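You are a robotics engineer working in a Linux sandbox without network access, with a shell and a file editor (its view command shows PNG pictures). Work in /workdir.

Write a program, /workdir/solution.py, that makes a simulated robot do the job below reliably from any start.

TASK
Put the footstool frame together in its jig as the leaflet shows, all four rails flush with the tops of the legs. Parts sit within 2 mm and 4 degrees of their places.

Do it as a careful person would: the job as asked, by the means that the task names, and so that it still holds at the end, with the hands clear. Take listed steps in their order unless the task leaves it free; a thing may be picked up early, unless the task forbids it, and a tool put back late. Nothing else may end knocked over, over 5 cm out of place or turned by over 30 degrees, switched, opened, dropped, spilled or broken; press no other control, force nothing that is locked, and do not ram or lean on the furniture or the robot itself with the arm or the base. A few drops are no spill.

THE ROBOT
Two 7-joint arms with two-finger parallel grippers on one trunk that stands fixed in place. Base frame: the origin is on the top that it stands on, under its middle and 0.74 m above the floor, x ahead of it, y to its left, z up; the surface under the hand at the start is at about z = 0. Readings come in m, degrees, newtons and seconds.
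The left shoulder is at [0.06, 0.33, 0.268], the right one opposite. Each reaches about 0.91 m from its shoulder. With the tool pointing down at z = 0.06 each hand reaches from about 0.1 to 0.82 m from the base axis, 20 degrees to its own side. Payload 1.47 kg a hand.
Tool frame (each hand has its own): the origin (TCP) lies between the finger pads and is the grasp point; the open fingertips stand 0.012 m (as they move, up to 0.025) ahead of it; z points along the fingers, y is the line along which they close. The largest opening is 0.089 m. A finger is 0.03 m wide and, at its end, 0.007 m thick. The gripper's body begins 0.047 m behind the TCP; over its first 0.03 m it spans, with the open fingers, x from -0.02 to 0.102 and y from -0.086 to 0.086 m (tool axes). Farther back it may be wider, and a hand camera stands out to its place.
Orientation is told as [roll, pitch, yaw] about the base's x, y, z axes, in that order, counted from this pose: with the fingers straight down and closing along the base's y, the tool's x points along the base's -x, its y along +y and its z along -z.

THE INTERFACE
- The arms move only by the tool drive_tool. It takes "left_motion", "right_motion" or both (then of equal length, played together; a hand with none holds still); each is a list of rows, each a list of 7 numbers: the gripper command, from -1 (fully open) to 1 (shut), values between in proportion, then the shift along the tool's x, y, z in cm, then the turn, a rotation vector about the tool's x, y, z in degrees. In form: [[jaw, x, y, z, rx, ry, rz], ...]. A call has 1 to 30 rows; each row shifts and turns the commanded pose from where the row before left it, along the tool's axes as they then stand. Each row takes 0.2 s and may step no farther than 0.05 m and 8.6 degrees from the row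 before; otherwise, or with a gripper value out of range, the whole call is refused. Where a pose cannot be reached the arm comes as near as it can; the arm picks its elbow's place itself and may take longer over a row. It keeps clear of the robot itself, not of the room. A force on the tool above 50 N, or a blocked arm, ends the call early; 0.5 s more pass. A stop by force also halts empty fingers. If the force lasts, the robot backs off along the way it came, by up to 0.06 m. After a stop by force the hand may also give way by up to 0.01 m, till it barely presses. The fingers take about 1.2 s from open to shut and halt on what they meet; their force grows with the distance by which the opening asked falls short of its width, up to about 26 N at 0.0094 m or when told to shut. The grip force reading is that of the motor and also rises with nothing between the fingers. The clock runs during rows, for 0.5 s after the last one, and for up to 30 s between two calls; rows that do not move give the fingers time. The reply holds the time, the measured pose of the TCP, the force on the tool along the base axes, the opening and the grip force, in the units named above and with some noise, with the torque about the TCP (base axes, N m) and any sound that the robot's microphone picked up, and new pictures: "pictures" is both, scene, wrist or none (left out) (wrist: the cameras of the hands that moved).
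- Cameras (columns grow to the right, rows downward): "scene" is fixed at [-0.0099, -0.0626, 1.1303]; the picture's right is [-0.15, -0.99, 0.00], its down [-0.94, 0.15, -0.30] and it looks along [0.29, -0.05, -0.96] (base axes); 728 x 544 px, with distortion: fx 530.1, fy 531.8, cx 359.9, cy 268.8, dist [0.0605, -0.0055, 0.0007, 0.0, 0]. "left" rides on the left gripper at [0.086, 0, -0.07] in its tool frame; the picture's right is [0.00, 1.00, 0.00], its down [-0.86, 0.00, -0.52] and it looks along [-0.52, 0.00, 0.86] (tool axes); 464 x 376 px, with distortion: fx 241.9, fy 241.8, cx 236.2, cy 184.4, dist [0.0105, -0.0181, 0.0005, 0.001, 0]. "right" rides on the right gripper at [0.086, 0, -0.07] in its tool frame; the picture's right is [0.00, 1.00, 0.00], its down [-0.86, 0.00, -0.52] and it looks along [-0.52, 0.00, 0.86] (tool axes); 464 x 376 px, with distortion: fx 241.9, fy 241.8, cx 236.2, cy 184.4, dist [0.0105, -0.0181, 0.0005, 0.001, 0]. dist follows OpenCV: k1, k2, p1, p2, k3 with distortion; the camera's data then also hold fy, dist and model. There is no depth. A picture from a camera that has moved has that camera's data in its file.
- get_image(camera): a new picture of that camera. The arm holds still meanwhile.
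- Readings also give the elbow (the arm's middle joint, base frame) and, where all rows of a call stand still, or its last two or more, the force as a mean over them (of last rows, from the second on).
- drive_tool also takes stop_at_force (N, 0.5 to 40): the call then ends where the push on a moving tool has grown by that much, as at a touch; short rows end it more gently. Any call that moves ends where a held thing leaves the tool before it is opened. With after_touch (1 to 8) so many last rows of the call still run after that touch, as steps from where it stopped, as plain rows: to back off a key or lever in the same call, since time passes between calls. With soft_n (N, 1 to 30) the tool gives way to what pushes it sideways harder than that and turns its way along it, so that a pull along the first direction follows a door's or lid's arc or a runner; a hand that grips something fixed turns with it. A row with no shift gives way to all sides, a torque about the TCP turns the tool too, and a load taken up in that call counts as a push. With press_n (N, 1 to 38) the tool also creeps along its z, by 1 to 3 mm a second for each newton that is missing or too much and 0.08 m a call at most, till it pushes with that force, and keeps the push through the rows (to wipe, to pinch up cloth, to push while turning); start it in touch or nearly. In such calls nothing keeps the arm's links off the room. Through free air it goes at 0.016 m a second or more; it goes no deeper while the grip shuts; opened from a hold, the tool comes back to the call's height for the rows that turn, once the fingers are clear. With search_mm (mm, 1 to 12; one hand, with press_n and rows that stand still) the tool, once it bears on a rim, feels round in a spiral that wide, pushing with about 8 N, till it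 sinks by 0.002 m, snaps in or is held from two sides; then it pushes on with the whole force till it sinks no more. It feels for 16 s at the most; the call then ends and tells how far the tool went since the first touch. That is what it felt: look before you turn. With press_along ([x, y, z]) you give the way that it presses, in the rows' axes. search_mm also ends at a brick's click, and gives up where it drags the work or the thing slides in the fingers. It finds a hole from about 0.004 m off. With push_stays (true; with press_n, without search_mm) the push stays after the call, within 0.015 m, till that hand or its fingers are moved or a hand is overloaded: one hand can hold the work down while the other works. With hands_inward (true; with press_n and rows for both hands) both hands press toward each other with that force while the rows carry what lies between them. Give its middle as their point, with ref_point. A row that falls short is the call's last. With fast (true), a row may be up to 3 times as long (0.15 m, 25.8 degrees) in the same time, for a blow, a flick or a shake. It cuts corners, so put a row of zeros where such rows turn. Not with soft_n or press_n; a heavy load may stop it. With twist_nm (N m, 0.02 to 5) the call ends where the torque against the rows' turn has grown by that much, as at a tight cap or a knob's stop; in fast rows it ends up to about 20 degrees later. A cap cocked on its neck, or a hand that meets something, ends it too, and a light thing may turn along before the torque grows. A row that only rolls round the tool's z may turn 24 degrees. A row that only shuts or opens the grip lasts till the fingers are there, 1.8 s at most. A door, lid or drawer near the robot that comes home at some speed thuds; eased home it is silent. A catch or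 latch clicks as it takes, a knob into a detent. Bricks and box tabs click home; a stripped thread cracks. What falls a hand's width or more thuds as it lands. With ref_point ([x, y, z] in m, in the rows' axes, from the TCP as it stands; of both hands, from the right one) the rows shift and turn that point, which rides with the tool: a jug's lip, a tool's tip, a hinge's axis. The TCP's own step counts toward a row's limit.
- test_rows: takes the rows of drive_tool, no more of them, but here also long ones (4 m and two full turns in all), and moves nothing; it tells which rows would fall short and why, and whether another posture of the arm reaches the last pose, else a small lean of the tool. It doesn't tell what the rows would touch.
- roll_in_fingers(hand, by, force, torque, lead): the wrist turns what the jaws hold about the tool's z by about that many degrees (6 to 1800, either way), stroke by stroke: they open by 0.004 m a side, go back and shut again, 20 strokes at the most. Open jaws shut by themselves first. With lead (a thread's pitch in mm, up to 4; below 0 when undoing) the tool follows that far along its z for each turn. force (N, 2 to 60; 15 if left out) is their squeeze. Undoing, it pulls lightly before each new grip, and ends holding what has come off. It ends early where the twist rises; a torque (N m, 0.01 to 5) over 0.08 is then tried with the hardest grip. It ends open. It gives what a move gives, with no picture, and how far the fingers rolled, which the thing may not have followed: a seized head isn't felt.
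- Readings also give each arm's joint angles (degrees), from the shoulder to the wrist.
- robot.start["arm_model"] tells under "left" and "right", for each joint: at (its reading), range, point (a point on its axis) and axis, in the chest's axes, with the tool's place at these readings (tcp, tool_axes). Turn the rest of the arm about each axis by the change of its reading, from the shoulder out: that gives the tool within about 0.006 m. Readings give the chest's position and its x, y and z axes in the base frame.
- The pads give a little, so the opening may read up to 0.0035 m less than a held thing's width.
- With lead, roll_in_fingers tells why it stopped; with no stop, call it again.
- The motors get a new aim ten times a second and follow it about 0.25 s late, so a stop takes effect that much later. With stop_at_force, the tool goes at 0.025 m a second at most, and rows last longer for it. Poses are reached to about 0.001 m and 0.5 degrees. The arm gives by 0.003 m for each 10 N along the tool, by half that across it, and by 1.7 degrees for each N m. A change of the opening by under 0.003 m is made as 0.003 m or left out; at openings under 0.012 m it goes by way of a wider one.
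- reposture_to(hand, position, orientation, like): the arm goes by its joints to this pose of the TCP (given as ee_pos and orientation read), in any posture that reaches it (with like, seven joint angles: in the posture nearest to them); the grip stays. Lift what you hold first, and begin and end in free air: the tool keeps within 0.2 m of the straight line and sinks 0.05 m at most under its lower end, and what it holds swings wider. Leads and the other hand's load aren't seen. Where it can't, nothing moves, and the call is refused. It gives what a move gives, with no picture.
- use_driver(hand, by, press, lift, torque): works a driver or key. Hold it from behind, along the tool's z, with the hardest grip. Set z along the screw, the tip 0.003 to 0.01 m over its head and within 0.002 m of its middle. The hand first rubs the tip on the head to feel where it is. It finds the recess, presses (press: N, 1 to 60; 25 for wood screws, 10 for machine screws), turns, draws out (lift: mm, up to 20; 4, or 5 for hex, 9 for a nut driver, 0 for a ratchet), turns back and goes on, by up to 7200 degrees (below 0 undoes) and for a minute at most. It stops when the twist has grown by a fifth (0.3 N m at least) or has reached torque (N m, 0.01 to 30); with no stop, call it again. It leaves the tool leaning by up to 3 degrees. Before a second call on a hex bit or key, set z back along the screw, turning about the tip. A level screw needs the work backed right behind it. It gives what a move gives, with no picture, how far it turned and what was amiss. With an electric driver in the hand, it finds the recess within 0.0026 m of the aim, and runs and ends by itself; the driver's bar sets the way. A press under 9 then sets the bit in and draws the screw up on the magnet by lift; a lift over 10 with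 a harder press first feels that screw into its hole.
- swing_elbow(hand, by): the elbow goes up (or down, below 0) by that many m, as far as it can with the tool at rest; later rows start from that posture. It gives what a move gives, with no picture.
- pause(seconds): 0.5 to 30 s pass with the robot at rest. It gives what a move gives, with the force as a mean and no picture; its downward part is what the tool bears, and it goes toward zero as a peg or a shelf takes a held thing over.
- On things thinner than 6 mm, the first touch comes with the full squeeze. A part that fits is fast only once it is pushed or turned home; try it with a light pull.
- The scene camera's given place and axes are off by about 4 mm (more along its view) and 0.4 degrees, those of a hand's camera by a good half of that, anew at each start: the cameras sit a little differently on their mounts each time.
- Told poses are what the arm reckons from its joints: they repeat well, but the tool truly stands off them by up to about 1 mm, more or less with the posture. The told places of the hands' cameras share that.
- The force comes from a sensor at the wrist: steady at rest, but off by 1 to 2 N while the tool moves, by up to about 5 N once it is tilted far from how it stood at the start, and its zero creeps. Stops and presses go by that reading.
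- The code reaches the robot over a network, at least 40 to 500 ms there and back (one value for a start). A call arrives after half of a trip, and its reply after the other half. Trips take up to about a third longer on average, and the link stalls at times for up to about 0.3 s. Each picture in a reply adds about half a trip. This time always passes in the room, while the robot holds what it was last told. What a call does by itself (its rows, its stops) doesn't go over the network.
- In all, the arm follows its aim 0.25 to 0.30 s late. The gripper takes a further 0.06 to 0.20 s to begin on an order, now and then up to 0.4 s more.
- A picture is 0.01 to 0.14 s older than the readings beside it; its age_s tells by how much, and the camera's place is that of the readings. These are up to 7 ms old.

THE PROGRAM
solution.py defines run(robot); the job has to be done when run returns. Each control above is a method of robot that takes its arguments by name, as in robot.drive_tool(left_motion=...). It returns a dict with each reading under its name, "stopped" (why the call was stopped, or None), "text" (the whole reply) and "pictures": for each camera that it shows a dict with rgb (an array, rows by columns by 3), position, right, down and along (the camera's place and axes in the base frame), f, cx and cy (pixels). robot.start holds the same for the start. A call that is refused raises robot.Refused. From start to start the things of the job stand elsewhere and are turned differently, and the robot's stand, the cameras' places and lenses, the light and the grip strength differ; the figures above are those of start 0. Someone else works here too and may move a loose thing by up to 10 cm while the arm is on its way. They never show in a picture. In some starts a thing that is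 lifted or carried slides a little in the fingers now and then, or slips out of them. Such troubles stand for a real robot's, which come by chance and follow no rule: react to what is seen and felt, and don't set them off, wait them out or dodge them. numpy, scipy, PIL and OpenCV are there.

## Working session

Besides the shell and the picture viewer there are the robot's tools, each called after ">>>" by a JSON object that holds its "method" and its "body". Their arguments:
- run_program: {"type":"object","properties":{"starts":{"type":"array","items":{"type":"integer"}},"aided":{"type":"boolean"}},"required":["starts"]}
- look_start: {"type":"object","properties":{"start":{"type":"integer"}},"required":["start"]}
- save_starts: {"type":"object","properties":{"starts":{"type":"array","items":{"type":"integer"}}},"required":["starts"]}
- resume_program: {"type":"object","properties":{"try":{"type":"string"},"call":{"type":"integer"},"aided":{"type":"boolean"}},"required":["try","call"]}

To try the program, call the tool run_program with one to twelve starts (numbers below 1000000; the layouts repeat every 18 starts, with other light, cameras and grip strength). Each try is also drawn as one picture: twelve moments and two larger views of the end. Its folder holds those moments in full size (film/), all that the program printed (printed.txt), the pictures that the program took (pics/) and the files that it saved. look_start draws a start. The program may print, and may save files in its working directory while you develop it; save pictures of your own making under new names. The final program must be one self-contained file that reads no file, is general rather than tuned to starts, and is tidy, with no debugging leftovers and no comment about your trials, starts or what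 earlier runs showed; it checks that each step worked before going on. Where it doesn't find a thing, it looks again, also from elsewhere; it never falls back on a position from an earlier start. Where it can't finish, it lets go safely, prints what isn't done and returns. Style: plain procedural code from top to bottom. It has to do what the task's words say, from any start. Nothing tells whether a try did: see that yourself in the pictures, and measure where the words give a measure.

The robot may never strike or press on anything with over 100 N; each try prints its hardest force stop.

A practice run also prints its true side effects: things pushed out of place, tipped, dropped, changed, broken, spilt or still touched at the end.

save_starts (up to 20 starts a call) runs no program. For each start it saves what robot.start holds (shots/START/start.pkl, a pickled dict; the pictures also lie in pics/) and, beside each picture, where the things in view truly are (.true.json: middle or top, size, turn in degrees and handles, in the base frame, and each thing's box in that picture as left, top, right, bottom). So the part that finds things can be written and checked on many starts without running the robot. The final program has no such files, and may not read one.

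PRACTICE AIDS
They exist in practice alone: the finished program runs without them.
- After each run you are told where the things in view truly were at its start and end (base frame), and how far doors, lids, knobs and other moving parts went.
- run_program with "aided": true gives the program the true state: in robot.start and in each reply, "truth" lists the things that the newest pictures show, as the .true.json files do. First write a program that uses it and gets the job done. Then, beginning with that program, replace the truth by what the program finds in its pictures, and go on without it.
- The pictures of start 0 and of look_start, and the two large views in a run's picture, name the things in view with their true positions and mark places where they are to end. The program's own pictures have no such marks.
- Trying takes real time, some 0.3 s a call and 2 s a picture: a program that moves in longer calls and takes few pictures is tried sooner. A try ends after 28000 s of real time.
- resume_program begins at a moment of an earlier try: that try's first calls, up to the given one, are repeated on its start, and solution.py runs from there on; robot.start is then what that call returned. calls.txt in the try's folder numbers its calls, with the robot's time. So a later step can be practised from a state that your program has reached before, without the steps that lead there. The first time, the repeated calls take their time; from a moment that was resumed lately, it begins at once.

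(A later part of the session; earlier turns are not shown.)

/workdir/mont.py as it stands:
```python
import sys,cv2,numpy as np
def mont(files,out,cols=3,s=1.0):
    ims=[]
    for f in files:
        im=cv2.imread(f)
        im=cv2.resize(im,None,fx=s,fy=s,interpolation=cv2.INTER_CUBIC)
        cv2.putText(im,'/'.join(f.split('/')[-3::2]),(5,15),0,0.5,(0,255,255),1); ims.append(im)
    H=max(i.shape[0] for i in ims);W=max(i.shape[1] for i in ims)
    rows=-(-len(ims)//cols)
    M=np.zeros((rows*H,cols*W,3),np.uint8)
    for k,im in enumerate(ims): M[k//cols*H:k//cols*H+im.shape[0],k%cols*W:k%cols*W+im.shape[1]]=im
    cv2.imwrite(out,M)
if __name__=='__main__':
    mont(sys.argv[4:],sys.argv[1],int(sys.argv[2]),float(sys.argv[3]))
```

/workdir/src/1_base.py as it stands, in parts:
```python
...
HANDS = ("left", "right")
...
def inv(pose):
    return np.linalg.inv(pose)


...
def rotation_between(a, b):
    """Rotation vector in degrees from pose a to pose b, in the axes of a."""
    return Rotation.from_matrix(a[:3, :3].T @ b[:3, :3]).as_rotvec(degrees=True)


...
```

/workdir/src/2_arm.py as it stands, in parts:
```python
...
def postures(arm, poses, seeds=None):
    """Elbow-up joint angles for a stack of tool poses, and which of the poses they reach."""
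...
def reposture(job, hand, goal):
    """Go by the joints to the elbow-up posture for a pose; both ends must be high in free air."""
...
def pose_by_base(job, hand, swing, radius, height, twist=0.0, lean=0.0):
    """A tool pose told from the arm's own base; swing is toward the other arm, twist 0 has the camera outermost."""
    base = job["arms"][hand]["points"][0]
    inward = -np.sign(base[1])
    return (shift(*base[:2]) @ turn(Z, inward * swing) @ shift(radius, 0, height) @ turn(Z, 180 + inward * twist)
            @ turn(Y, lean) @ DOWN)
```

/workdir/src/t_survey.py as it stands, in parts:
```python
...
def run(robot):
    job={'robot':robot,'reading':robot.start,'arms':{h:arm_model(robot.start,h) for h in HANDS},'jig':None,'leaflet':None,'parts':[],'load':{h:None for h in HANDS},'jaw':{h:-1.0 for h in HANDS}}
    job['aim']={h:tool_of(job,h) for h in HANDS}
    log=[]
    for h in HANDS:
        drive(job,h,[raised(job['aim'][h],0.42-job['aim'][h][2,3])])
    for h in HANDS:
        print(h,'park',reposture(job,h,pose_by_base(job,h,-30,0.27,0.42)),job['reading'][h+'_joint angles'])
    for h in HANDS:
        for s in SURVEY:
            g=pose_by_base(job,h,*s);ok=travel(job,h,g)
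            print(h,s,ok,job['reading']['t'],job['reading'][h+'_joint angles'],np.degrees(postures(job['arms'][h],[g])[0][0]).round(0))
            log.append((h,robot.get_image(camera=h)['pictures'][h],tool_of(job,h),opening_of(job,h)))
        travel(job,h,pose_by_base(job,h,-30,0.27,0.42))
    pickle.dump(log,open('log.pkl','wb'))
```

View /workdir/tmp/m.png

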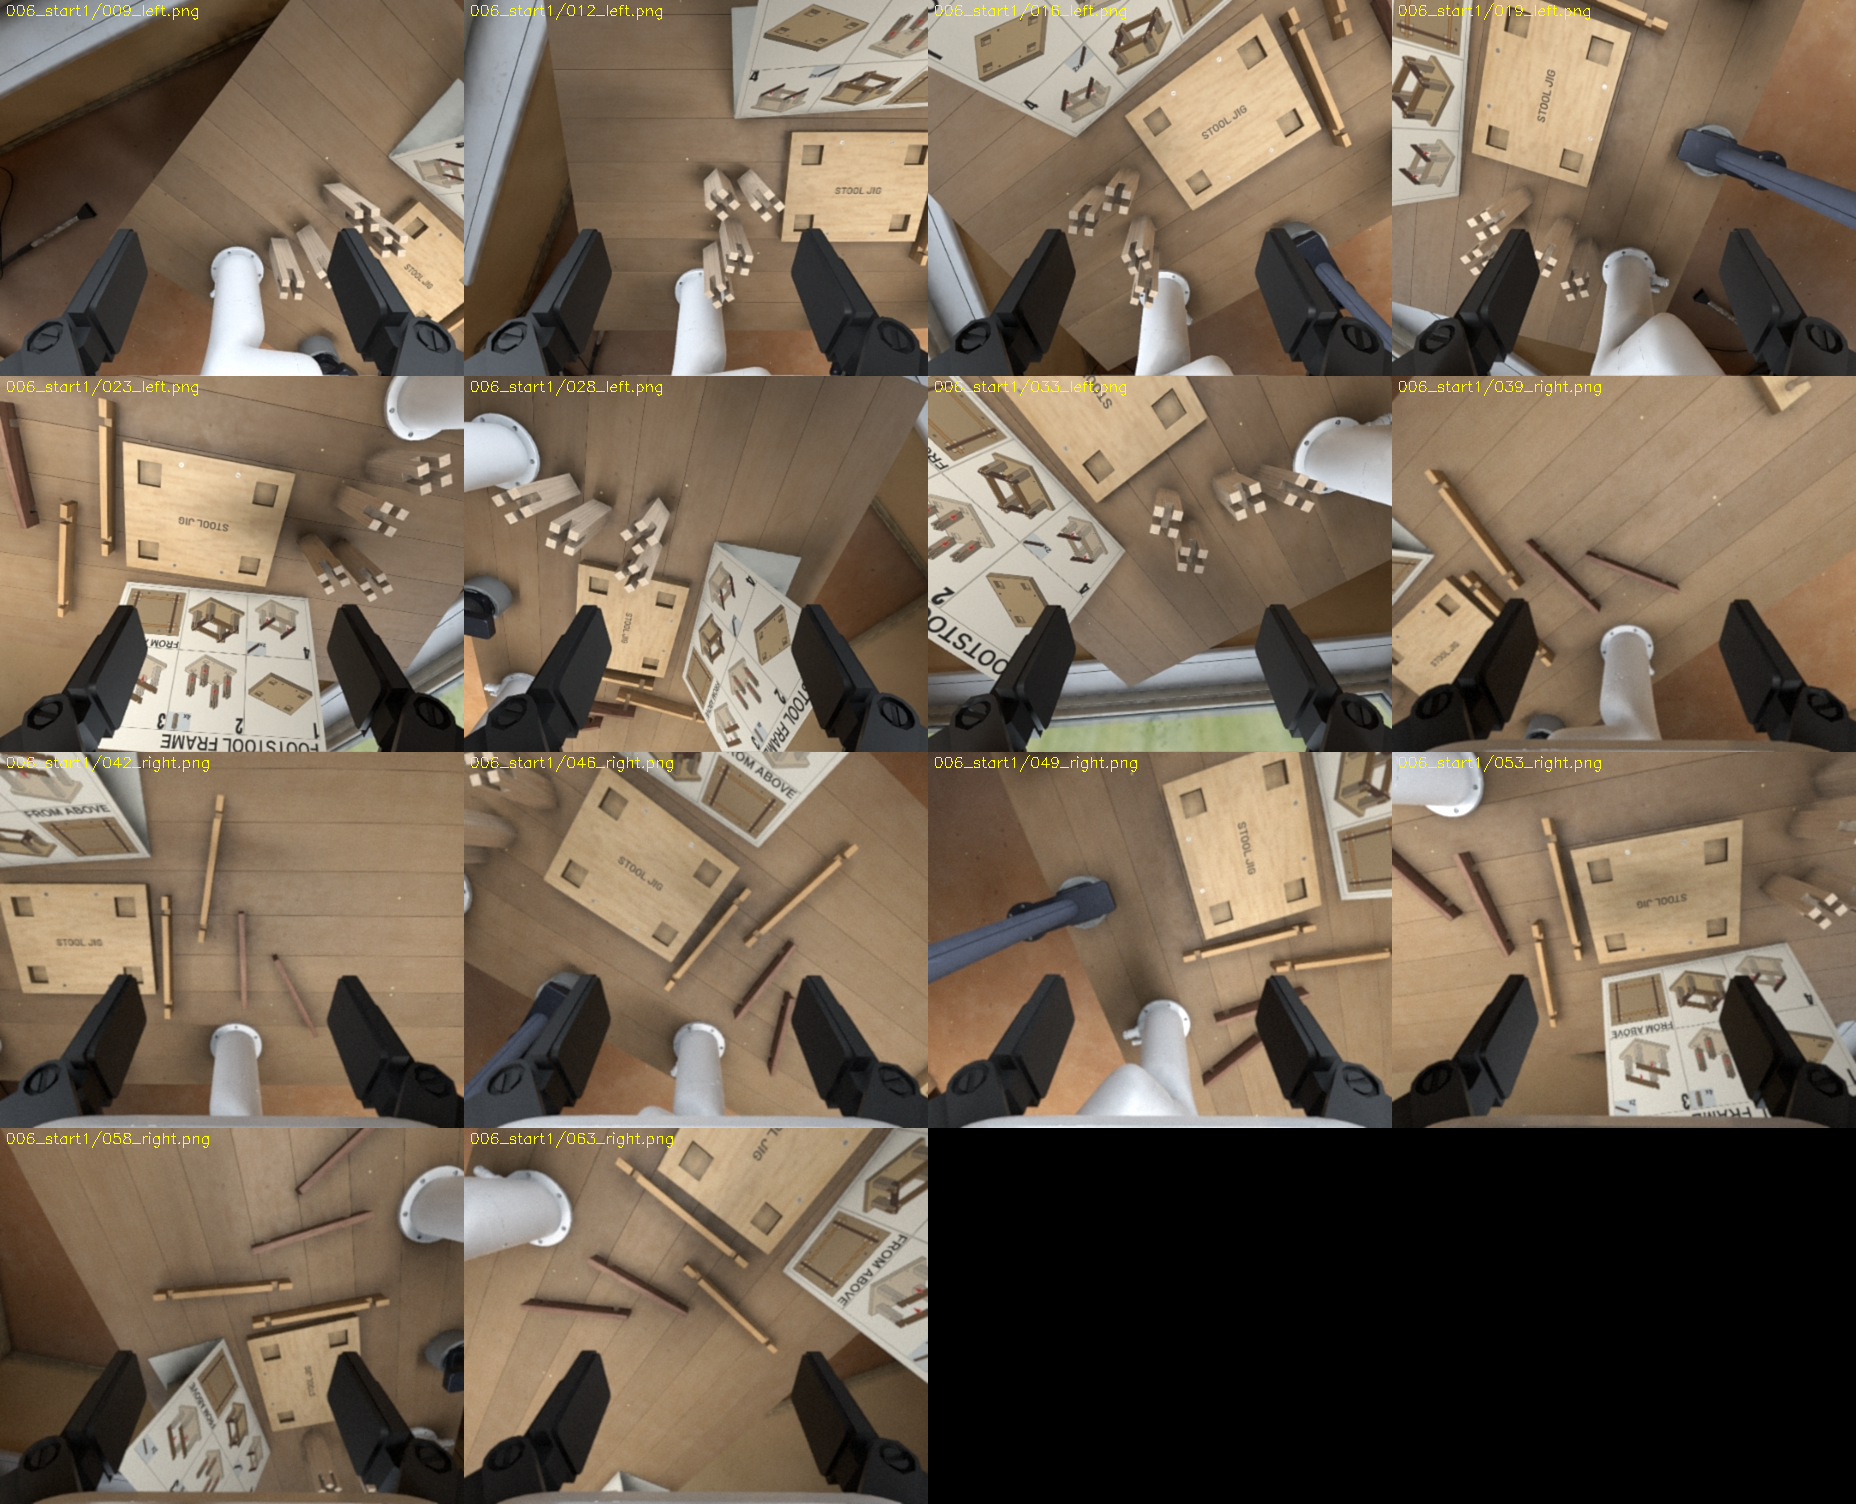

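```bash
cd /workdir && python - <<'E'
s=open('src/t_survey.py').read()
s=s.replace("print(h,'park',reposture(job,h,pose_by_base(job,h,-30,0.27,0.42)),job['reading'][h+'_joint angles'])","ok=reposture(job,h,pose_by_base(job,h,-30,0.27,0.42))\n        if not ok: print('park failed',h)")
s=s.replace("print(h,s,ok,job['reading']['t'],job['reading'][h+'_joint angles'],np.degrees(postures(job['arms'][h],[g])[0][0]).round(0))","if not ok: print(h,s,ok)")
open('src/t_survey.py','w').write(s)
E
cat src/1_base.py src/2_arm.py src/t_survey.py > solution.py; tail -20 solution.py
```

```text
    return (shift(*base[:2]) @ turn(Z, inward * swing) @ shift(radius, 0, height) @ turn(Z, 180 + inward * twist)
            @ turn(Y, lean) @ DOWN)
import pickle
SURVEY=[(-40,0.30,0.42,0,15),(0,0.36,0.42,0,15),(35,0.36,0.42,0,15),(72,0.30,0.42,0,15),(55,0.34,0.40,115,5),(-5,0.36,0.40,-100,5),(25,0.30,0.40,100,5)]
def run(robot):
    job={'robot':robot,'reading':robot.start,'arms':{h:arm_model(robot.start,h) for h in HANDS},'jig':None,'leaflet':None,'parts':[],'load':{h:None for h in HANDS},'jaw':{h:-1.0 for h in HANDS}}
    job['aim']={h:tool_of(job,h) for h in HANDS}
    log=[]
    for h in HANDS:
        drive(job,h,[raised(job['aim'][h],0.42-job['aim'][h][2,3])])
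    for h in HANDS:
        ok=reposture(job,h,pose_by_base(job,h,-30,0.27,0.42))
        if not ok: print('park failed',h)
    for h in HANDS:
        for s in SURVEY:
            g=pose_by_base(job,h,*s);ok=travel(job,h,g)
            if not ok: print(h,s,ok)
            log.append((h,robot.get_image(camera=h)['pictures'][h],tool_of(job,h),opening_of(job,h)))
        travel(job,h,pose_by_base(job,h,-30,0.27,0.42))
    pickle.dump(log,open('log.pkl','wb'))
```

>>> {"method": "run_program", "body": {"starts": [108,110,111,112,113,114,115,116,117]}}

```text
start 108: the program ran to its end; ended at 86 s after 54 calls; force stops 0; side effects: none; picture: runs/007_start108/film.png
truly, at the start (base frame, m): slotted leg middle [0.321, 0.193, 0.075], turned 25.0 degrees; slotted leg middle [0.153, 0.176, 0.075], turned -66.0 degrees; slotted leg middle [0.362, 0.371, 0.075], turned 124.0 degrees; slotted leg middle [0.237, 0.368, 0.075], turned -40.0 degrees; long oak rail middle [0.287, -0.263, 0.018], turned -2.0 degrees; short walnut rail middle [0.395, -0.315, 0.018], turned 171.0 degrees; long oak rail middle [0.36, -0.545, 0.018], turned 179.0 degrees; short walnut rail middle [0.249, -0.406, 0.018], turned -167.0 degrees; footstool leaflet middle [0.62, -0.015, 0.133], turned -86.0 degrees
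truly, at the end (base frame, m): slotted leg middle [0.321, 0.193, 0.075], turned 25.0 degrees; slotted leg middle [0.153, 0.176, 0.075], turned -66.0 degrees; slotted leg middle [0.362, 0.371, 0.075], turned 124.0 degrees; slotted leg middle [0.237, 0.368, 0.075], turned -40.0 degrees; long oak rail middle [0.287, -0.263, 0.018], turned -2.0 degrees; short walnut rail middle [0.395, -0.315, 0.018], turned 171.0 degrees; long oak rail middle [0.36, -0.545, 0.018], turned 179.0 degrees; short walnut rail middle [0.249, -0.406, 0.018], turned -167.0 degrees

start 110: the program ran to its end; ended at 85 s after 54 calls; force stops 0; side effects: none; picture: runs/007_start110/film.png
truly, at the start (base frame, m): slotted leg middle [0.455, 0.193, 0.075], turned 87.0 degrees; slotted leg middle [0.255, 0.067, 0.075], turned -137.0 degrees; slotted leg middle [0.15, -0.077, 0.075], turned -45.0 degrees; slotted leg middle [0.09, 0.079, 0.075], turned 49.0 degrees; long oak rail middle [0.333, -0.342, 0.018], turned 0.0 degrees; short walnut rail middle [0.363, -0.473, 0.018], turned 7.0 degrees; long oak rail middle [0.338, -0.409, 0.018], turned -4.0 degrees; short walnut rail middle [0.352, -0.644, 0.018], turned 137.0 degrees; footstool leaflet middle [0.632, -0.036, 0.133], turned -91.0 degrees
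truly, at the end (base frame, m): slotted leg middle [0.455, 0.193, 0.075], turned 87.0 degrees; slotted leg middle [0.255, 0.067, 0.075], turned -137.0 degrees; slotted leg middle [0.15, -0.077, 0.075], turned -45.0 degrees; slotted leg middle [0.09, 0.079, 0.075], turned 49.0 degrees; long oak rail middle [0.333, -0.342, 0.018], turned 0.0 degrees; short walnut rail middle [0.363, -0.473, 0.018], turned 7.0 degrees; long oak rail middle [0.338, -0.409, 0.018], turned -4.0 degrees; short walnut rail middle [0.352, -0.644, 0.018], turned 137.0 degrees

start 111: the program ran to its end; ended at 91 s after 54 calls; force stops 0; side effects: none; picture: runs/007_start111/film.png
truly, at the start (base frame, m): slotted leg middle [0.282, 0.062, 0.075], turned 32.0 degrees; slotted leg middle [0.405, 0.143, 0.075], turned 174.0 degrees; slotted leg middle [0.277, 0.217, 0.075], turned 91.0 degrees; slotted leg middle [0.106, 0.178, 0.075], turned -56.0 degrees; long oak rail middle [0.351, -0.374, 0.018], turned -5.0 degrees; short walnut rail middle [0.253, -0.451, 0.018], turned -7.0 degrees; long oak rail middle [0.318, -0.318, 0.018], turned -4.0 degrees; short walnut rail middle [0.501, -0.507, 0.018], turned 56.0 degrees; footstool leaflet middle [0.622, -0.135, 0.133], turned -86.0 degrees
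truly, at the end (base frame, m): slotted leg middle [0.282, 0.062, 0.075], turned 32.0 degrees; slotted leg middle [0.405, 0.143, 0.075], turned 174.0 degrees; slotted leg middle [0.277, 0.217, 0.075], turned 91.0 degrees; slotted leg middle [0.106, 0.178, 0.075], turned -56.0 degrees; long oak rail middle [0.351, -0.374, 0.018], turned -5.0 degrees; short walnut rail middle [0.253, -0.451, 0.018], turned -7.0 degrees; long oak rail middle [0.318, -0.318, 0.018], turned -4.0 degrees; short walnut rail middle [0.501, -0.507, 0.018], turned 56.0 degrees

start 112: the program ran to its end; ended at 87 s after 54 calls; force stops 0; side effects: none; picture: runs/007_start112/film.png
truly, at the start (base frame, m): slotted leg middle [0.244, 0.303, 0.075], turned 46.0 degrees; slotted leg middle [0.186, 0.087, 0.075], turned -78.0 degrees; slotted leg middle [0.147, -0.063, 0.075], turned -47.0 degrees; slotted leg middle [0.419, 0.18, 0.075], turned -180.0 degrees; long oak rail middle [0.379, -0.235, 0.018], turned 1.0 degrees; short walnut rail middle [0.325, -0.295, 0.018], turned -170.0 degrees; long oak rail middle [0.217, -0.5, 0.018], turned 2.0 degrees; short walnut rail middle [0.327, -0.399, 0.018], turned 5.0 degrees; footstool leaflet middle [0.598, 0.028, 0.133], turned -89.0 degrees
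truly, at the end (base frame, m): slotted leg middle [0.244, 0.303, 0.075], turned 46.0 degrees; slotted leg middle [0.186, 0.087, 0.075], turned -78.0 degrees; slotted leg middle [0.147, -0.063, 0.075], turned -47.0 degrees; slotted leg middle [0.419, 0.18, 0.075], turned -180.0 degrees; long oak rail middle [0.379, -0.235, 0.018], turned 1.0 degrees; short walnut rail middle [0.325, -0.295, 0.018], turned -170.0 degrees; long oak rail middle [0.217, -0.5, 0.018], turned 2.0 degrees; short walnut rail middle [0.327, -0.399, 0.018], turned 5.0 degrees

start 113: the program ran to its end; ended at 102 s after 54 calls; force stops 0; side effects: none; picture: runs/007_start113/film.png
truly, at the start (base frame, m): slotted leg middle [0.139, -0.029, 0.075], turned 173.0 degrees; slotted leg middle [0.319, 0.142, 0.075], turned 172.0 degrees; slotted leg middle [0.392, 0.214, 0.075], turned -175.0 degrees; slotted leg middle [0.413, 0.074, 0.075], turned -152.0 degrees; long oak rail middle [0.201, -0.217, 0.018], turned 89.0 degrees; short walnut rail middle [0.154, -0.552, 0.018], turned -83.0 degrees; long oak rail middle [0.384, -0.333, 0.018], turned -4.0 degrees; short walnut rail middle [0.372, -0.481, 0.018], turned -65.0 degrees; footstool leaflet middle [0.605, -0.088, 0.133], turned -87.0 degrees
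truly, at the end (base frame, m): slotted leg middle [0.139, -0.029, 0.075], turned 173.0 degrees; slotted leg middle [0.319, 0.142, 0.075], turned 172.0 degrees; slotted leg middle [0.392, 0.214, 0.075], turned -175.0 degrees; slotted leg middle [0.413, 0.074, 0.075], turned -152.0 degrees; long oak rail middle [0.201, -0.217, 0.018], turned 89.0 degrees; short walnut rail middle [0.154, -0.552, 0.018], turned -83.0 degrees; long oak rail middle [0.384, -0.333, 0.018], turned -4.0 degrees; short walnut rail middle [0.372, -0.481, 0.018], turned -65.0 degrees

start 114: the program ran to its end; ended at 86 s after 54 calls; force stops 0; side effects: none; picture: runs/007_start114/film.png
truly, at the start (base frame, m): slotted leg middle [0.361, 0.348, 0.075], turned -176.0 degrees; slotted leg middle [0.499, 0.4, 0.075], turned -136.0 degrees; slotted leg middle [0.301, 0.223, 0.075], turned 82.0 degrees; slotted leg middle [0.084, 0.15, 0.075], turned 39.0 degrees; long oak rail middle [0.349, -0.181, 0.018], turned -172.0 degrees; short walnut rail middle [0.227, -0.25, 0.018], turned -3.0 degrees; long oak rail middle [0.336, -0.437, 0.018], turned -6.0 degrees; short walnut rail middle [0.304, -0.328, 0.018], turned 7.0 degrees; footstool leaflet middle [0.614, -0.028, 0.133], turned -93.0 degrees
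truly, at the end (base frame, m): slotted leg middle [0.361, 0.348, 0.075], turned -176.0 degrees; slotted leg middle [0.499, 0.4, 0.075], turned -136.0 degrees; slotted leg middle [0.301, 0.223, 0.075], turned 82.0 degrees; slotted leg middle [0.084, 0.15, 0.075], turned 39.0 degrees; long oak rail middle [0.349, -0.181, 0.018], turned -172.0 degrees; short walnut rail middle [0.227, -0.25, 0.018], turned -3.0 degrees; long oak rail middle [0.336, -0.437, 0.018], turned -6.0 degrees; short walnut rail middle [0.304, -0.328, 0.018], turned 7.0 degrees

start 115: the program ran to its end; ended at 96 s after 54 calls; force stops 0; side effects: none; picture: runs/007_start115/film.png
truly, at the start (base frame, m): slotted leg middle [0.124, 0.169, 0.075], turned 92.0 degrees; slotted leg middle [0.262, 0.271, 0.075], turned -152.0 degrees; slotted leg middle [0.403, 0.309, 0.075], turned -122.0 degrees; slotted leg middle [0.24, 0.359, 0.075], turned -150.0 degrees; long oak rail middle [0.277, -0.156, 0.018], turned 178.0 degrees; short walnut rail middle [0.316, -0.263, 0.018], turned 3.0 degrees; long oak rail middle [0.233, -0.211, 0.018], turned -7.0 degrees; short walnut rail middle [0.334, -0.329, 0.018], turned 11.0 degrees; footstool leaflet middle [0.624, -0.006, 0.133], turned -92.0 degrees
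truly, at the end (base frame, m): slotted leg middle [0.124, 0.169, 0.075], turned 92.0 degrees; slotted leg middle [0.262, 0.271, 0.075], turned -152.0 degrees; slotted leg middle [0.403, 0.309, 0.075], turned -122.0 degrees; slotted leg middle [0.24, 0.359, 0.075], turned -150.0 degrees; long oak rail middle [0.277, -0.156, 0.018], turned 178.0 degrees; short walnut rail middle [0.316, -0.263, 0.018], turned 3.0 degrees; long oak rail middle [0.233, -0.211, 0.018], turned -7.0 degrees; short walnut rail middle [0.334, -0.329, 0.018], turned 11.0 degrees

start 116: the program ran to its end; ended at 112 s after 54 calls; force stops 0; side effects: none; picture: runs/007_start116/film.png
truly, at the start (base frame, m): slotted leg middle [0.112, 0.142, 0.075], turned -134.0 degrees; slotted leg middle [0.554, 0.216, 0.075], turned -171.0 degrees; slotted leg middle [0.147, 0.214, 0.075], turned -128.0 degrees; slotted leg middle [0.34, 0.188, 0.075], turned 102.0 degrees; long oak rail middle [0.155, -0.051, 0.018], turned 82.0 degrees; short walnut rail middle [0.313, -0.513, 0.018], turned -177.0 degrees; long oak rail middle [0.304, -0.301, 0.018], turned 162.0 degrees; short walnut rail middle [0.164, -0.416, 0.018], turned 12.0 degrees; footstool leaflet middle [0.583, -0.057, 0.133], turned -100.0 degrees
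truly, at the end (base frame, m): slotted leg middle [0.112, 0.142, 0.075], turned -134.0 degrees; slotted leg middle [0.554, 0.216, 0.075], turned -171.0 degrees; slotted leg middle [0.147, 0.214, 0.075], turned -128.0 degrees; slotted leg middle [0.34, 0.188, 0.075], turned 102.0 degrees; long oak rail middle [0.155, -0.051, 0.018], turned 82.0 degrees; short walnut rail middle [0.313, -0.513, 0.018], turned -177.0 degrees; long oak rail middle [0.304, -0.301, 0.018], turned 162.0 degrees; short walnut rail middle [0.164, -0.416, 0.018], turned 12.0 degrees

start 117: the program ran to its end; ended at 105 s after 54 calls; force stops 0; side effects: none; picture: runs/007_start117/film.png
truly, at the start (base frame, m): slotted leg middle [0.292, 0.153, 0.075], turned -100.0 degrees; slotted leg middle [0.181, 0.076, 0.075], turned 113.0 degrees; slotted leg middle [0.356, 0.122, 0.075], turned -96.0 degrees; slotted leg middle [0.427, 0.231, 0.075], turned 79.0 degrees; long oak rail middle [0.362, -0.292, 0.018], turned -1.0 degrees; short walnut rail middle [0.324, -0.401, 0.018], turned -172.0 degrees; long oak rail middle [0.394, -0.343, 0.018], turned 5.0 degrees; short walnut rail middle [0.281, -0.541, 0.018], turned 158.0 degrees; footstool leaflet middle [0.578, -0.018, 0.133], turned -94.0 degrees
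truly, at the end (base frame, m): slotted leg middle [0.292, 0.153, 0.075], turned -100.0 degrees; slotted leg middle [0.181, 0.076, 0.075], turned 113.0 degrees; slotted leg middle [0.356, 0.122, 0.075], turned -96.0 degrees; slotted leg middle [0.427, 0.231, 0.075], turned 79.0 degrees; long oak rail middle [0.362, -0.292, 0.018], turned -1.0 degrees; short walnut rail middle [0.324, -0.401, 0.018], turned -172.0 degrees; long oak rail middle [0.394, -0.343, 0.018], turned 5.0 degrees; short walnut rail middle [0.281, -0.541, 0.018], turned 158.0 degrees
```

>>> {"method": "run_program", "body": {"starts": [118,119,120,121,122,123,124,125]}}

```text
start 118: the program ran to its end; ended at 98 s after 54 calls; force stops 0; side effects: none; picture: runs/008_start118/film.png
truly, at the start (base frame, m): slotted leg middle [0.353, 0.473, 0.075], turned 59.0 degrees; slotted leg middle [0.275, 0.384, 0.075], turned 125.0 degrees; slotted leg middle [0.404, 0.404, 0.075], turned -99.0 degrees; slotted leg middle [0.225, 0.228, 0.075], turned -63.0 degrees; long oak rail middle [0.422, -0.184, 0.018], turned -176.0 degrees; short walnut rail middle [0.226, -0.248, 0.018], turned 2.0 degrees; long oak rail middle [0.28, -0.13, 0.018], turned 179.0 degrees; short walnut rail middle [0.319, -0.34, 0.018], turned 152.0 degrees; footstool leaflet middle [0.574, 0.144, 0.133], turned -82.0 degrees
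truly, at the end (base frame, m): slotted leg middle [0.353, 0.473, 0.075], turned 59.0 degrees; slotted leg middle [0.275, 0.384, 0.075], turned 125.0 degrees; slotted leg middle [0.404, 0.404, 0.075], turned -99.0 degrees; slotted leg middle [0.225, 0.228, 0.075], turned -63.0 degrees; long oak rail middle [0.422, -0.184, 0.018], turned -176.0 degrees; short walnut rail middle [0.226, -0.248, 0.018], turned 2.0 degrees; long oak rail middle [0.28, -0.13, 0.018], turned 179.0 degrees; short walnut rail middle [0.319, -0.34, 0.018], turned 152.0 degrees

start 119: the program ran to its end; ended at 88 s after 54 calls; force stops 0; side effects: none; picture: runs/008_start119/film.png
truly, at the start (base frame, m): slotted leg middle [0.25, 0.228, 0.075], turned 95.0 degrees; slotted leg middle [0.34, 0.191, 0.075], turned -4.0 degrees; slotted leg middle [0.462, 0.115, 0.075], turned 168.0 degrees; slotted leg middle [0.296, 0.054, 0.075], turned -69.0 degrees; long oak rail middle [0.312, -0.361, 0.018], turned 0.0 degrees; short walnut rail middle [0.351, -0.458, 0.018], turned -2.0 degrees; long oak rail middle [0.316, -0.427, 0.018], turned 0.0 degrees; short walnut rail middle [0.173, -0.603, 0.018], turned 114.0 degrees; footstool leaflet middle [0.599, -0.173, 0.133], turned -93.0 degrees
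truly, at the end (base frame, m): slotted leg middle [0.25, 0.228, 0.075], turned 95.0 degrees; slotted leg middle [0.34, 0.191, 0.075], turned -4.0 degrees; slotted leg middle [0.462, 0.115, 0.075], turned 168.0 degrees; slotted leg middle [0.296, 0.054, 0.075], turned -69.0 degrees; long oak rail middle [0.312, -0.361, 0.018], turned 0.0 degrees; short walnut rail middle [0.351, -0.458, 0.018], turned -2.0 degrees; long oak rail middle [0.316, -0.427, 0.018], turned 0.0 degrees; short walnut rail middle [0.173, -0.603, 0.018], turned 114.0 degrees

start 120: the program ran to its end; ended at 89 s after 54 calls; force stops 0; side effects: none; picture: runs/008_start120/film.png
truly, at the start (base frame, m): slotted leg middle [0.208, 0.454, 0.075], turned -130.0 degrees; slotted leg middle [0.442, 0.558, 0.075], turned -37.0 degrees; slotted leg middle [0.232, 0.569, 0.075], turned -69.0 degrees; slotted leg middle [0.333, 0.577, 0.075], turned -113.0 degrees; long oak rail middle [0.253, 0.037, 0.018], turned -1.0 degrees; short walnut rail middle [0.298, -0.104, 0.018], turned -177.0 degrees; long oak rail middle [0.275, -0.038, 0.018], turned -8.0 degrees; short walnut rail middle [0.118, -0.161, 0.018], turned 13.0 degrees; footstool leaflet middle [0.609, 0.261, 0.133], turned -93.0 degrees
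truly, at the end (base frame, m): slotted leg middle [0.208, 0.454, 0.075], turned -130.0 degrees; slotted leg middle [0.442, 0.558, 0.075], turned -37.0 degrees; slotted leg middle [0.232, 0.569, 0.075], turned -69.0 degrees; slotted leg middle [0.333, 0.577, 0.075], turned -113.0 degrees; long oak rail middle [0.253, 0.037, 0.018], turned -1.0 degrees; short walnut rail middle [0.298, -0.104, 0.018], turned -177.0 degrees; long oak rail middle [0.275, -0.038, 0.018], turned -8.0 degrees; short walnut rail middle [0.118, -0.161, 0.018], turned 13.0 degrees; new spindle middle [0.295, -0.64, 0.075], turned -90.0 degrees; split spindle middle [0.345, -0.64, 0.075], turned -90.0 degrees; finial knob middle [0.32, -0.765, 0.148], turned -90.0 degrees; spindle holder middle [0.32, -0.64, 0.015], turned -90.0 degrees

start 121: the program ran to its end; ended at 97 s after 54 calls; force stops 0; side effects: none; picture: runs/008_start121/film.png
truly, at the start (base frame, m): slotted leg middle [0.51, 0.419, 0.075], turned 92.0 degrees; slotted leg middle [0.142, 0.097, 0.075], turned -56.0 degrees; slotted leg middle [0.198, 0.283, 0.075], turned -11.0 degrees; long oak rail middle [0.191, -0.132, 0.018], turned -31.0 degrees; short walnut rail middle [0.423, -0.281, 0.018], turned 0.0 degrees; long oak rail middle [0.296, -0.24, 0.018], turned -179.0 degrees; short walnut rail middle [0.37, -0.358, 0.018], turned 5.0 degrees; footstool leaflet middle [0.584, -0.016, 0.133], turned -96.0 degrees
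truly, at the end (base frame, m): slotted leg middle [0.51, 0.419, 0.075], turned 92.0 degrees; slotted leg middle [0.142, 0.097, 0.075], turned -56.0 degrees; slotted leg middle [0.198, 0.283, 0.075], turned -11.0 degrees; slotted leg middle [0.268, 0.498, 0.075], turned 72.0 degrees; long oak rail middle [0.191, -0.132, 0.018], turned -31.0 degrees; short walnut rail middle [0.423, -0.281, 0.018], turned 0.0 degrees; long oak rail middle [0.296, -0.24, 0.018], turned -179.0 degrees; short walnut rail middle [0.37, -0.358, 0.018], turned 5.0 degrees

start 122: the program ran to its end; ended at 93 s after 54 calls; force stops 0; side effects: none; picture: runs/008_start122/film.png
truly, at the start (base frame, m): slotted leg middle [0.081, 0.192, 0.075], turned 77.0 degrees; slotted leg middle [0.426, 0.151, 0.075], turned -150.0 degrees; slotted leg middle [0.406, 0.238, 0.075], turned -91.0 degrees; slotted leg middle [0.321, 0.217, 0.075], turned -87.0 degrees; long oak rail middle [0.197, -0.235, 0.018], turned 174.0 degrees; short walnut rail middle [0.344, -0.358, 0.018], turned -7.0 degrees; long oak rail middle [0.383, -0.302, 0.018], turned -2.0 degrees; short walnut rail middle [0.362, -0.504, 0.018], turned 76.0 degrees; footstool leaflet middle [0.589, 0.078, 0.133], turned -90.0 degrees
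truly, at the end (base frame, m): slotted leg middle [0.081, 0.192, 0.075], turned 77.0 degrees; slotted leg middle [0.426, 0.151, 0.075], turned -150.0 degrees; slotted leg middle [0.406, 0.238, 0.075], turned -91.0 degrees; slotted leg middle [0.321, 0.217, 0.075], turned -87.0 degrees; long oak rail middle [0.197, -0.235, 0.018], turned 174.0 degrees; short walnut rail middle [0.344, -0.358, 0.018], turned -7.0 degrees; long oak rail middle [0.383, -0.302, 0.018], turned -2.0 degrees; short walnut rail middle [0.362, -0.504, 0.018], turned 76.0 degrees

start 123: the program ran to its end; ended at 90 s after 54 calls; force stops 0; side effects: none; picture: runs/008_start123/film.png
truly, at the start (base frame, m): slotted leg middle [0.177, 0.163, 0.075], turned -51.0 degrees; slotted leg middle [0.357, 0.362, 0.075], turned 150.0 degrees; slotted leg middle [0.425, 0.384, 0.075], turned -94.0 degrees; slotted leg middle [0.151, 0.548, 0.075], turned 79.0 degrees; long oak rail middle [0.358, -0.05, 0.018], turned -168.0 degrees; short walnut rail middle [0.472, -0.196, 0.018], turned 6.0 degrees; long oak rail middle [0.383, -0.121, 0.018], turned -3.0 degrees; footstool leaflet middle [0.605, 0.23, 0.133], turned -94.0 degrees
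truly, at the end (base frame, m): slotted leg middle [0.177, 0.163, 0.075], turned -51.0 degrees; slotted leg middle [0.357, 0.362, 0.075], turned 150.0 degrees; slotted leg middle [0.425, 0.384, 0.075], turned -94.0 degrees; slotted leg middle [0.151, 0.548, 0.075], turned 79.0 degrees; long oak rail middle [0.358, -0.05, 0.018], turned -168.0 degrees; short walnut rail middle [0.472, -0.196, 0.018], turned 6.0 degrees; long oak rail middle [0.383, -0.121, 0.018], turned -3.0 degrees; short walnut rail middle [0.196, -0.224, 0.018], turned -19.0 degrees; new spindle middle [0.295, -0.74, 0.075], turned -90.0 degrees

start 124: the program ran to its end; ended at 89 s after 54 calls; force stops 0; side effects: none; picture: runs/008_start124/film.png
truly, at the start (base frame, m): slotted leg middle [0.334, 0.276, 0.075], turned 173.0 degrees; slotted leg middle [0.252, 0.365, 0.075], turned 88.0 degrees; slotted leg middle [0.205, 0.298, 0.075], turned -120.0 degrees; slotted leg middle [0.419, 0.281, 0.075], turned 41.0 degrees; long oak rail middle [0.35, -0.14, 0.018], turned -1.0 degrees; short walnut rail middle [0.309, -0.262, 0.018], turned -10.0 degrees; long oak rail middle [0.357, -0.203, 0.018], turned 3.0 degrees; short walnut rail middle [0.431, -0.425, 0.018], turned 161.0 degrees; footstool leaflet middle [0.6, 0.167, 0.133], turned -95.0 degrees
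truly, at the end (base frame, m): slotted leg middle [0.334, 0.276, 0.075], turned 173.0 degrees; slotted leg middle [0.252, 0.365, 0.075], turned 88.0 degrees; slotted leg middle [0.205, 0.298, 0.075], turned -120.0 degrees; slotted leg middle [0.419, 0.281, 0.075], turned 41.0 degrees; long oak rail middle [0.35, -0.14, 0.018], turned -1.0 degrees; short walnut rail middle [0.309, -0.262, 0.018], turned -10.0 degrees; long oak rail middle [0.357, -0.203, 0.018], turned 3.0 degrees; short walnut rail middle [0.431, -0.425, 0.018], turned 161.0 degrees

start 125: the program ran to its end; ended at 88 s after 54 calls; force stops 0; side effects: none; picture: runs/008_start125/film.png
truly, at the start (base frame, m): slotted leg middle [0.303, 0.297, 0.075], turned -154.0 degrees; slotted leg middle [0.266, 0.173, 0.075], turned 143.0 degrees; slotted leg middle [0.21, 0.329, 0.075], turned 169.0 degrees; slotted leg middle [0.455, 0.235, 0.075], turned -52.0 degrees; long oak rail middle [0.103, -0.105, 0.018], turned -84.0 degrees; short walnut rail middle [0.16, -0.425, 0.006], turned -5.0 degrees; long oak rail middle [0.275, -0.297, 0.018], turned -15.0 degrees; short walnut rail middle [0.425, -0.442, 0.018], turned 51.0 degrees; footstool leaflet middle [0.602, -0.04, 0.133], turned -91.0 degrees
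truly, at the end (base frame, m): slotted leg middle [0.303, 0.297, 0.075], turned -154.0 degrees; slotted leg middle [0.266, 0.173, 0.075], turned 143.0 degrees; slotted leg middle [0.21, 0.329, 0.075], turned 169.0 degrees; slotted leg middle [0.455, 0.235, 0.075], turned -52.0 degrees; long oak rail middle [0.103, -0.105, 0.018], turned -84.0 degrees; short walnut rail middle [0.16, -0.425, 0.006], turned -5.0 degrees; long oak rail middle [0.275, -0.297, 0.018], turned -15.0 degrees; short walnut rail middle [0.425, -0.442, 0.018], turned 51.0 degrees
```

```bash
cd /workdir && ls shots/13/pics; python -c "
import json
d=json.load(open('shots/13/pics/000_scene.true.json'));print(json.dumps(d)[:1200])"; python - <<'E'
import pickle
l=pickle.load(open('/workdir/runs/008_start125/log.pkl','rb'))
print({k:(v if k!='rgb' else v.shape) for k,v in l[0][1].items()})
E
python mont.py tmp/m.png 5 0.8 $(for r in runs/007* runs/008*; do ls $r/pics/012_left.png; done) $(for r in runs/008*; do ls $r/pics/042_right.png; done)
```

```text
000_left.json
000_left.png
000_left.true.json
000_right.json
000_right.png
000_right.true.json
000_scene.json
000_scene.png
000_scene.true.json
{"time_s": 0.0, "things": [{"name": "slotted leg", "centre": [0.51, 0.419, 0.075], "size": [0.04, 0.04, 0.15], "yaw": 92.0, "tilt": 0, "foot_top_z": [0.0, 0.15], "box": [157, 298, 221, 440]}, {"name": "slotted leg", "centre": [0.142, 0.097, 0.075], "size": [0.04, 0.04, 0.15], "yaw": -56.0, "tilt": 0, "foot_top_z": [0.0, 0.15], "box": [546, 248, 591, 368]}, {"name": "slotted leg", "centre": [0.198, 0.283, 0.075], "size": [0.04, 0.04, 0.15], "yaw": -11.0, "tilt": 0, "foot_top_z": [0.0, 0.15], "box": [471, 294, 527, 438]}, {"name": "slotted leg", "centre": [0.268, 0.498, 0.075], "size": [0.04, 0.04, 0.15],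 "yaw": 72.0, "tilt": 0, "foot_top_z": [0.0, 0.15], "box": [335, 371, 401, 547]}, {"name": "long oak rail", "centre": [0.191, -0.132, 0.018], "size": [0.274, 0.012, 0.036], "yaw": -31.0, "tilt": 0, "foot_top_z": [0.0, 0.036], "box": [492, 248, 555, 292]}, {"name": "short walnut rail", "centre": [0.423, -0.281, 0.018], "size": [0.214, 0.012, 0.036], "yaw": 0.0, "tilt": 0, "foot_top_z": [0.0, 0.036], "box": [398, 221, 502, 244]}, {"name": "long oak rail", "centre": [0.296, -0.24, 0.018], "size": [0.274, 0.012, 0.036], "yaw": -179.0, "tilt": 0, "foot_top_z": [0.0, 0.036], "box": [432, 2
{'position': array([0.3402, 0.5643, 0.5099]), 'right': array([ 0.6414, -0.7672,  0.0027]), 'down': array([-0.7367, -0.615 ,  0.2811]), 'along': array([-0.214 , -0.1823, -0.9596]), 'f': 241.9, 'cx': 236.2, 'cy': 184.4, 'fy': 241.8, 'dist': array([ 0.0105, -0.0181,  0.0005,  0.001 ,  0.    ]), 'model': 'radial', 'age_s': 0.04, 'rgb': (376, 464, 3)}ls: cannot access 'runs/008_start118/pics/042_right.png': No such file or directory
ls: cannot access 'runs/008_start119/pics/042_right.png': No such file or directory
ls: cannot access 'runs/008_start121/pics/042_right.png': No such file or directory
ls: cannot access 'runs/008_start125/pics/042_right.png': No such file or directory
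```

View /workdir/tmp/m.png

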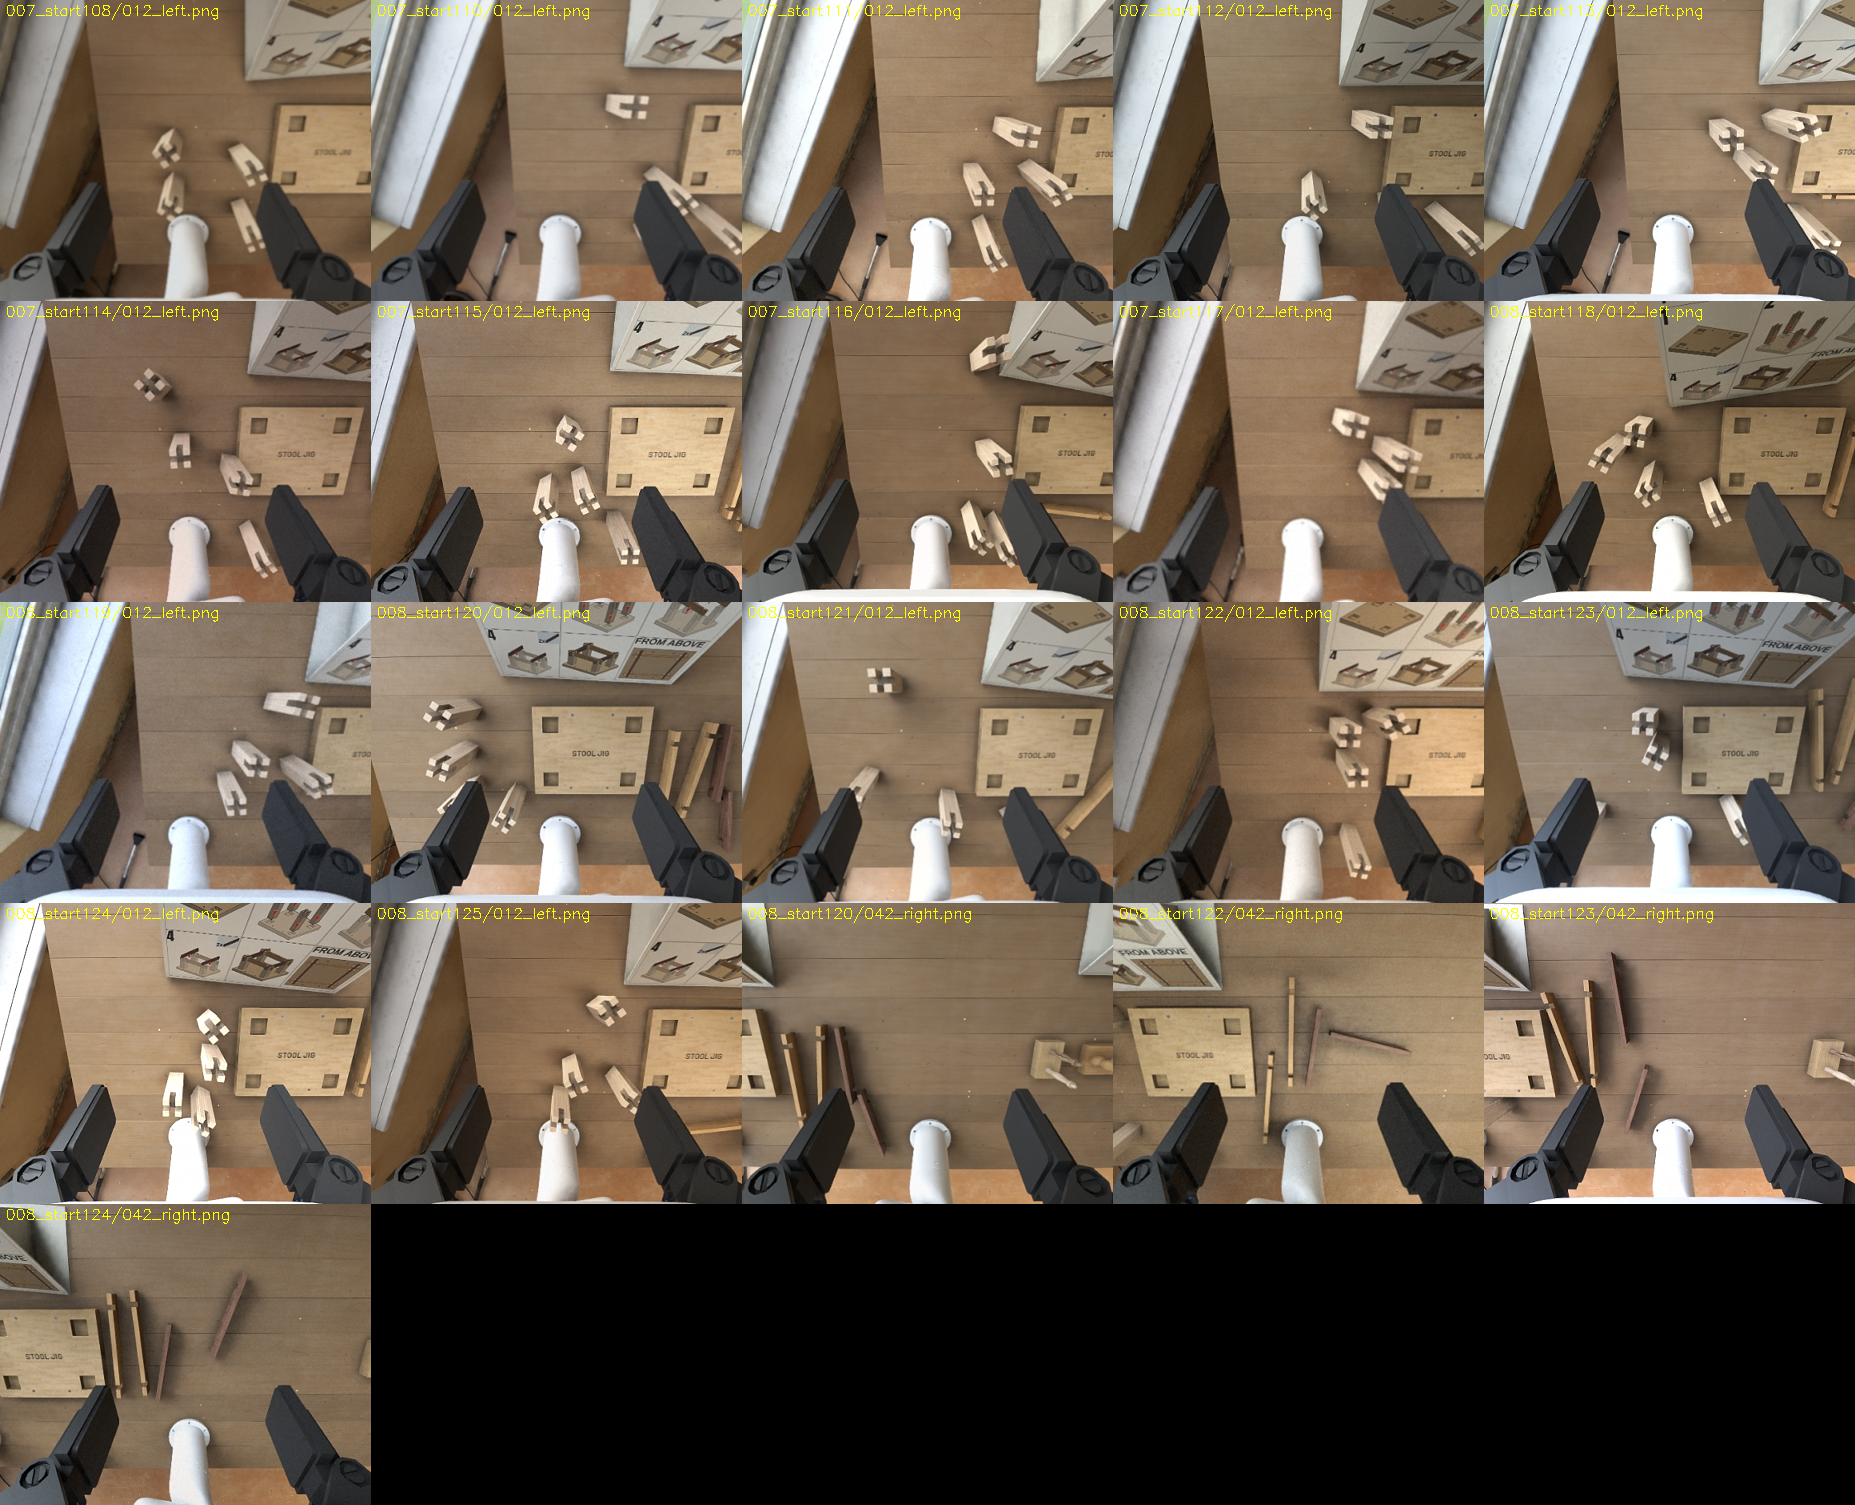

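```bash
cd /workdir && cat > data.py <<'E'
import pickle,glob,json,numpy as np
np.set_printoptions(precision=3,suppress=True,linewidth=170)
RUNS=sorted(glob.glob('runs/00[678]_start*'),key=lambda r:int(r.split('start')[1])%18)
NAME={'slotted leg':'leg','long oak rail':'long','short walnut rail':'short','footstool leaflet':'leaflet'}
def truth(k):
    T=[]
    for f in glob.glob(f'shots/{k%18}/pics/*.true.json'):
        for t in json.load(open(f))['things']:
            if t['name'] in NAME and not any(np.allclose(t['centre'],u[1],atol=.003) for u in T): T.append((NAME[t['name']],np.array(t['centre']),t['yaw']))
    if k%18==15 and sum(t[0]=='short' for t in T)<2: T.append(('short',np.array([0.196,-0.224,0.018]),-19.))
    return T
def log(r): return pickle.load(open(r+'/log.pkl','rb'))
def num(r): return int(r.split('start')[1])
E
python - <<'E'
exec(open('src/1_base.py').read())
from data import *
print([len(truth(k)) for k in range(18)])
for r in RUNS[:4]:
  for hand in HANDS:
    A=[];b=[];rv=[]
    for h,p,tool,op in log(r):
        if h!=hand: continue
        C=np.eye(4);C[:3,:3]=Rotation.from_matrix(np.array([p['right'],p['down'],p['along']]).T).as_matrix();C[:3,3]=p['position']
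        M=inv(tool)@C
        rv.append(M)
        A.append(np.hstack([tool[:3,:3],np.eye(3)]));b.append(C[:3,3]-tool[:3,3])
    A=np.vstack(A);b=np.concatenate(b)
    x=np.linalg.lstsq(A[:,3:],b-A[:,:3]@[0.086,0,-0.07],rcond=None)[0]
    print(r,hand,'off',x*1000,'res',np.std(b-A@np.r_[0.086,0,-0.07,x])*1000,'rot sd',np.std([rotation_between(rv[0],m) for m in rv],axis=0), Rotation.from_matrix(np.mean(rv,0)[:3,:3]).as_euler('xyz',degrees=True))
E
```

```text
[9, 9, 9, 8, 9, 9, 9, 9, 9, 8, 9, 9, 9, 9, 9, 9, 9, 9]
runs/007_start108 left off [-0.36  -0.275 -0.017] res 0.2673183313122689 rot sd [0.048 0.071 0.031] [-31.153   0.006  89.965]
runs/007_start108 right off [-0.399 -0.786  1.158] res 0.2666641511684699 rot sd [0.06  0.062 0.027] [-31.117  -0.027  90.006]
runs/006_start1 left off [ 0.156 -0.505 -0.117] res 0.2633735029569708 rot sd [0.045 0.048 0.036] [-31.141  -0.005  89.941]
runs/006_start1 right off [ 0.657 -0.952  1.489] res 0.31748322514798755 rot sd [0.054 0.042 0.04 ] [-31.12   -0.041  89.974]
runs/007_start110 left off [ 0.321 -0.298  0.054] res 0.3004521786109378 rot sd [0.025 0.045 0.04 ] [-31.133   0.008  89.935]
runs/007_start110 right off [ 0.861 -0.401  1.188] res 0.29643256900081666 rot sd [0.036 0.046 0.032] [-31.14   -0.041  89.953]
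runs/007_start111 left off [ 0.252 -0.36  -0.032] res 0.2682419978292477 rot sd [0.05  0.069 0.06 ] [-31.138   0.033  90.13 ]
runs/007_start111 right off [ 0.57  -0.631  1.01 ] res 0.3660279909675263 rot sd [0.032 0.051 0.048] [-31.138  -0.016  90.116]
```

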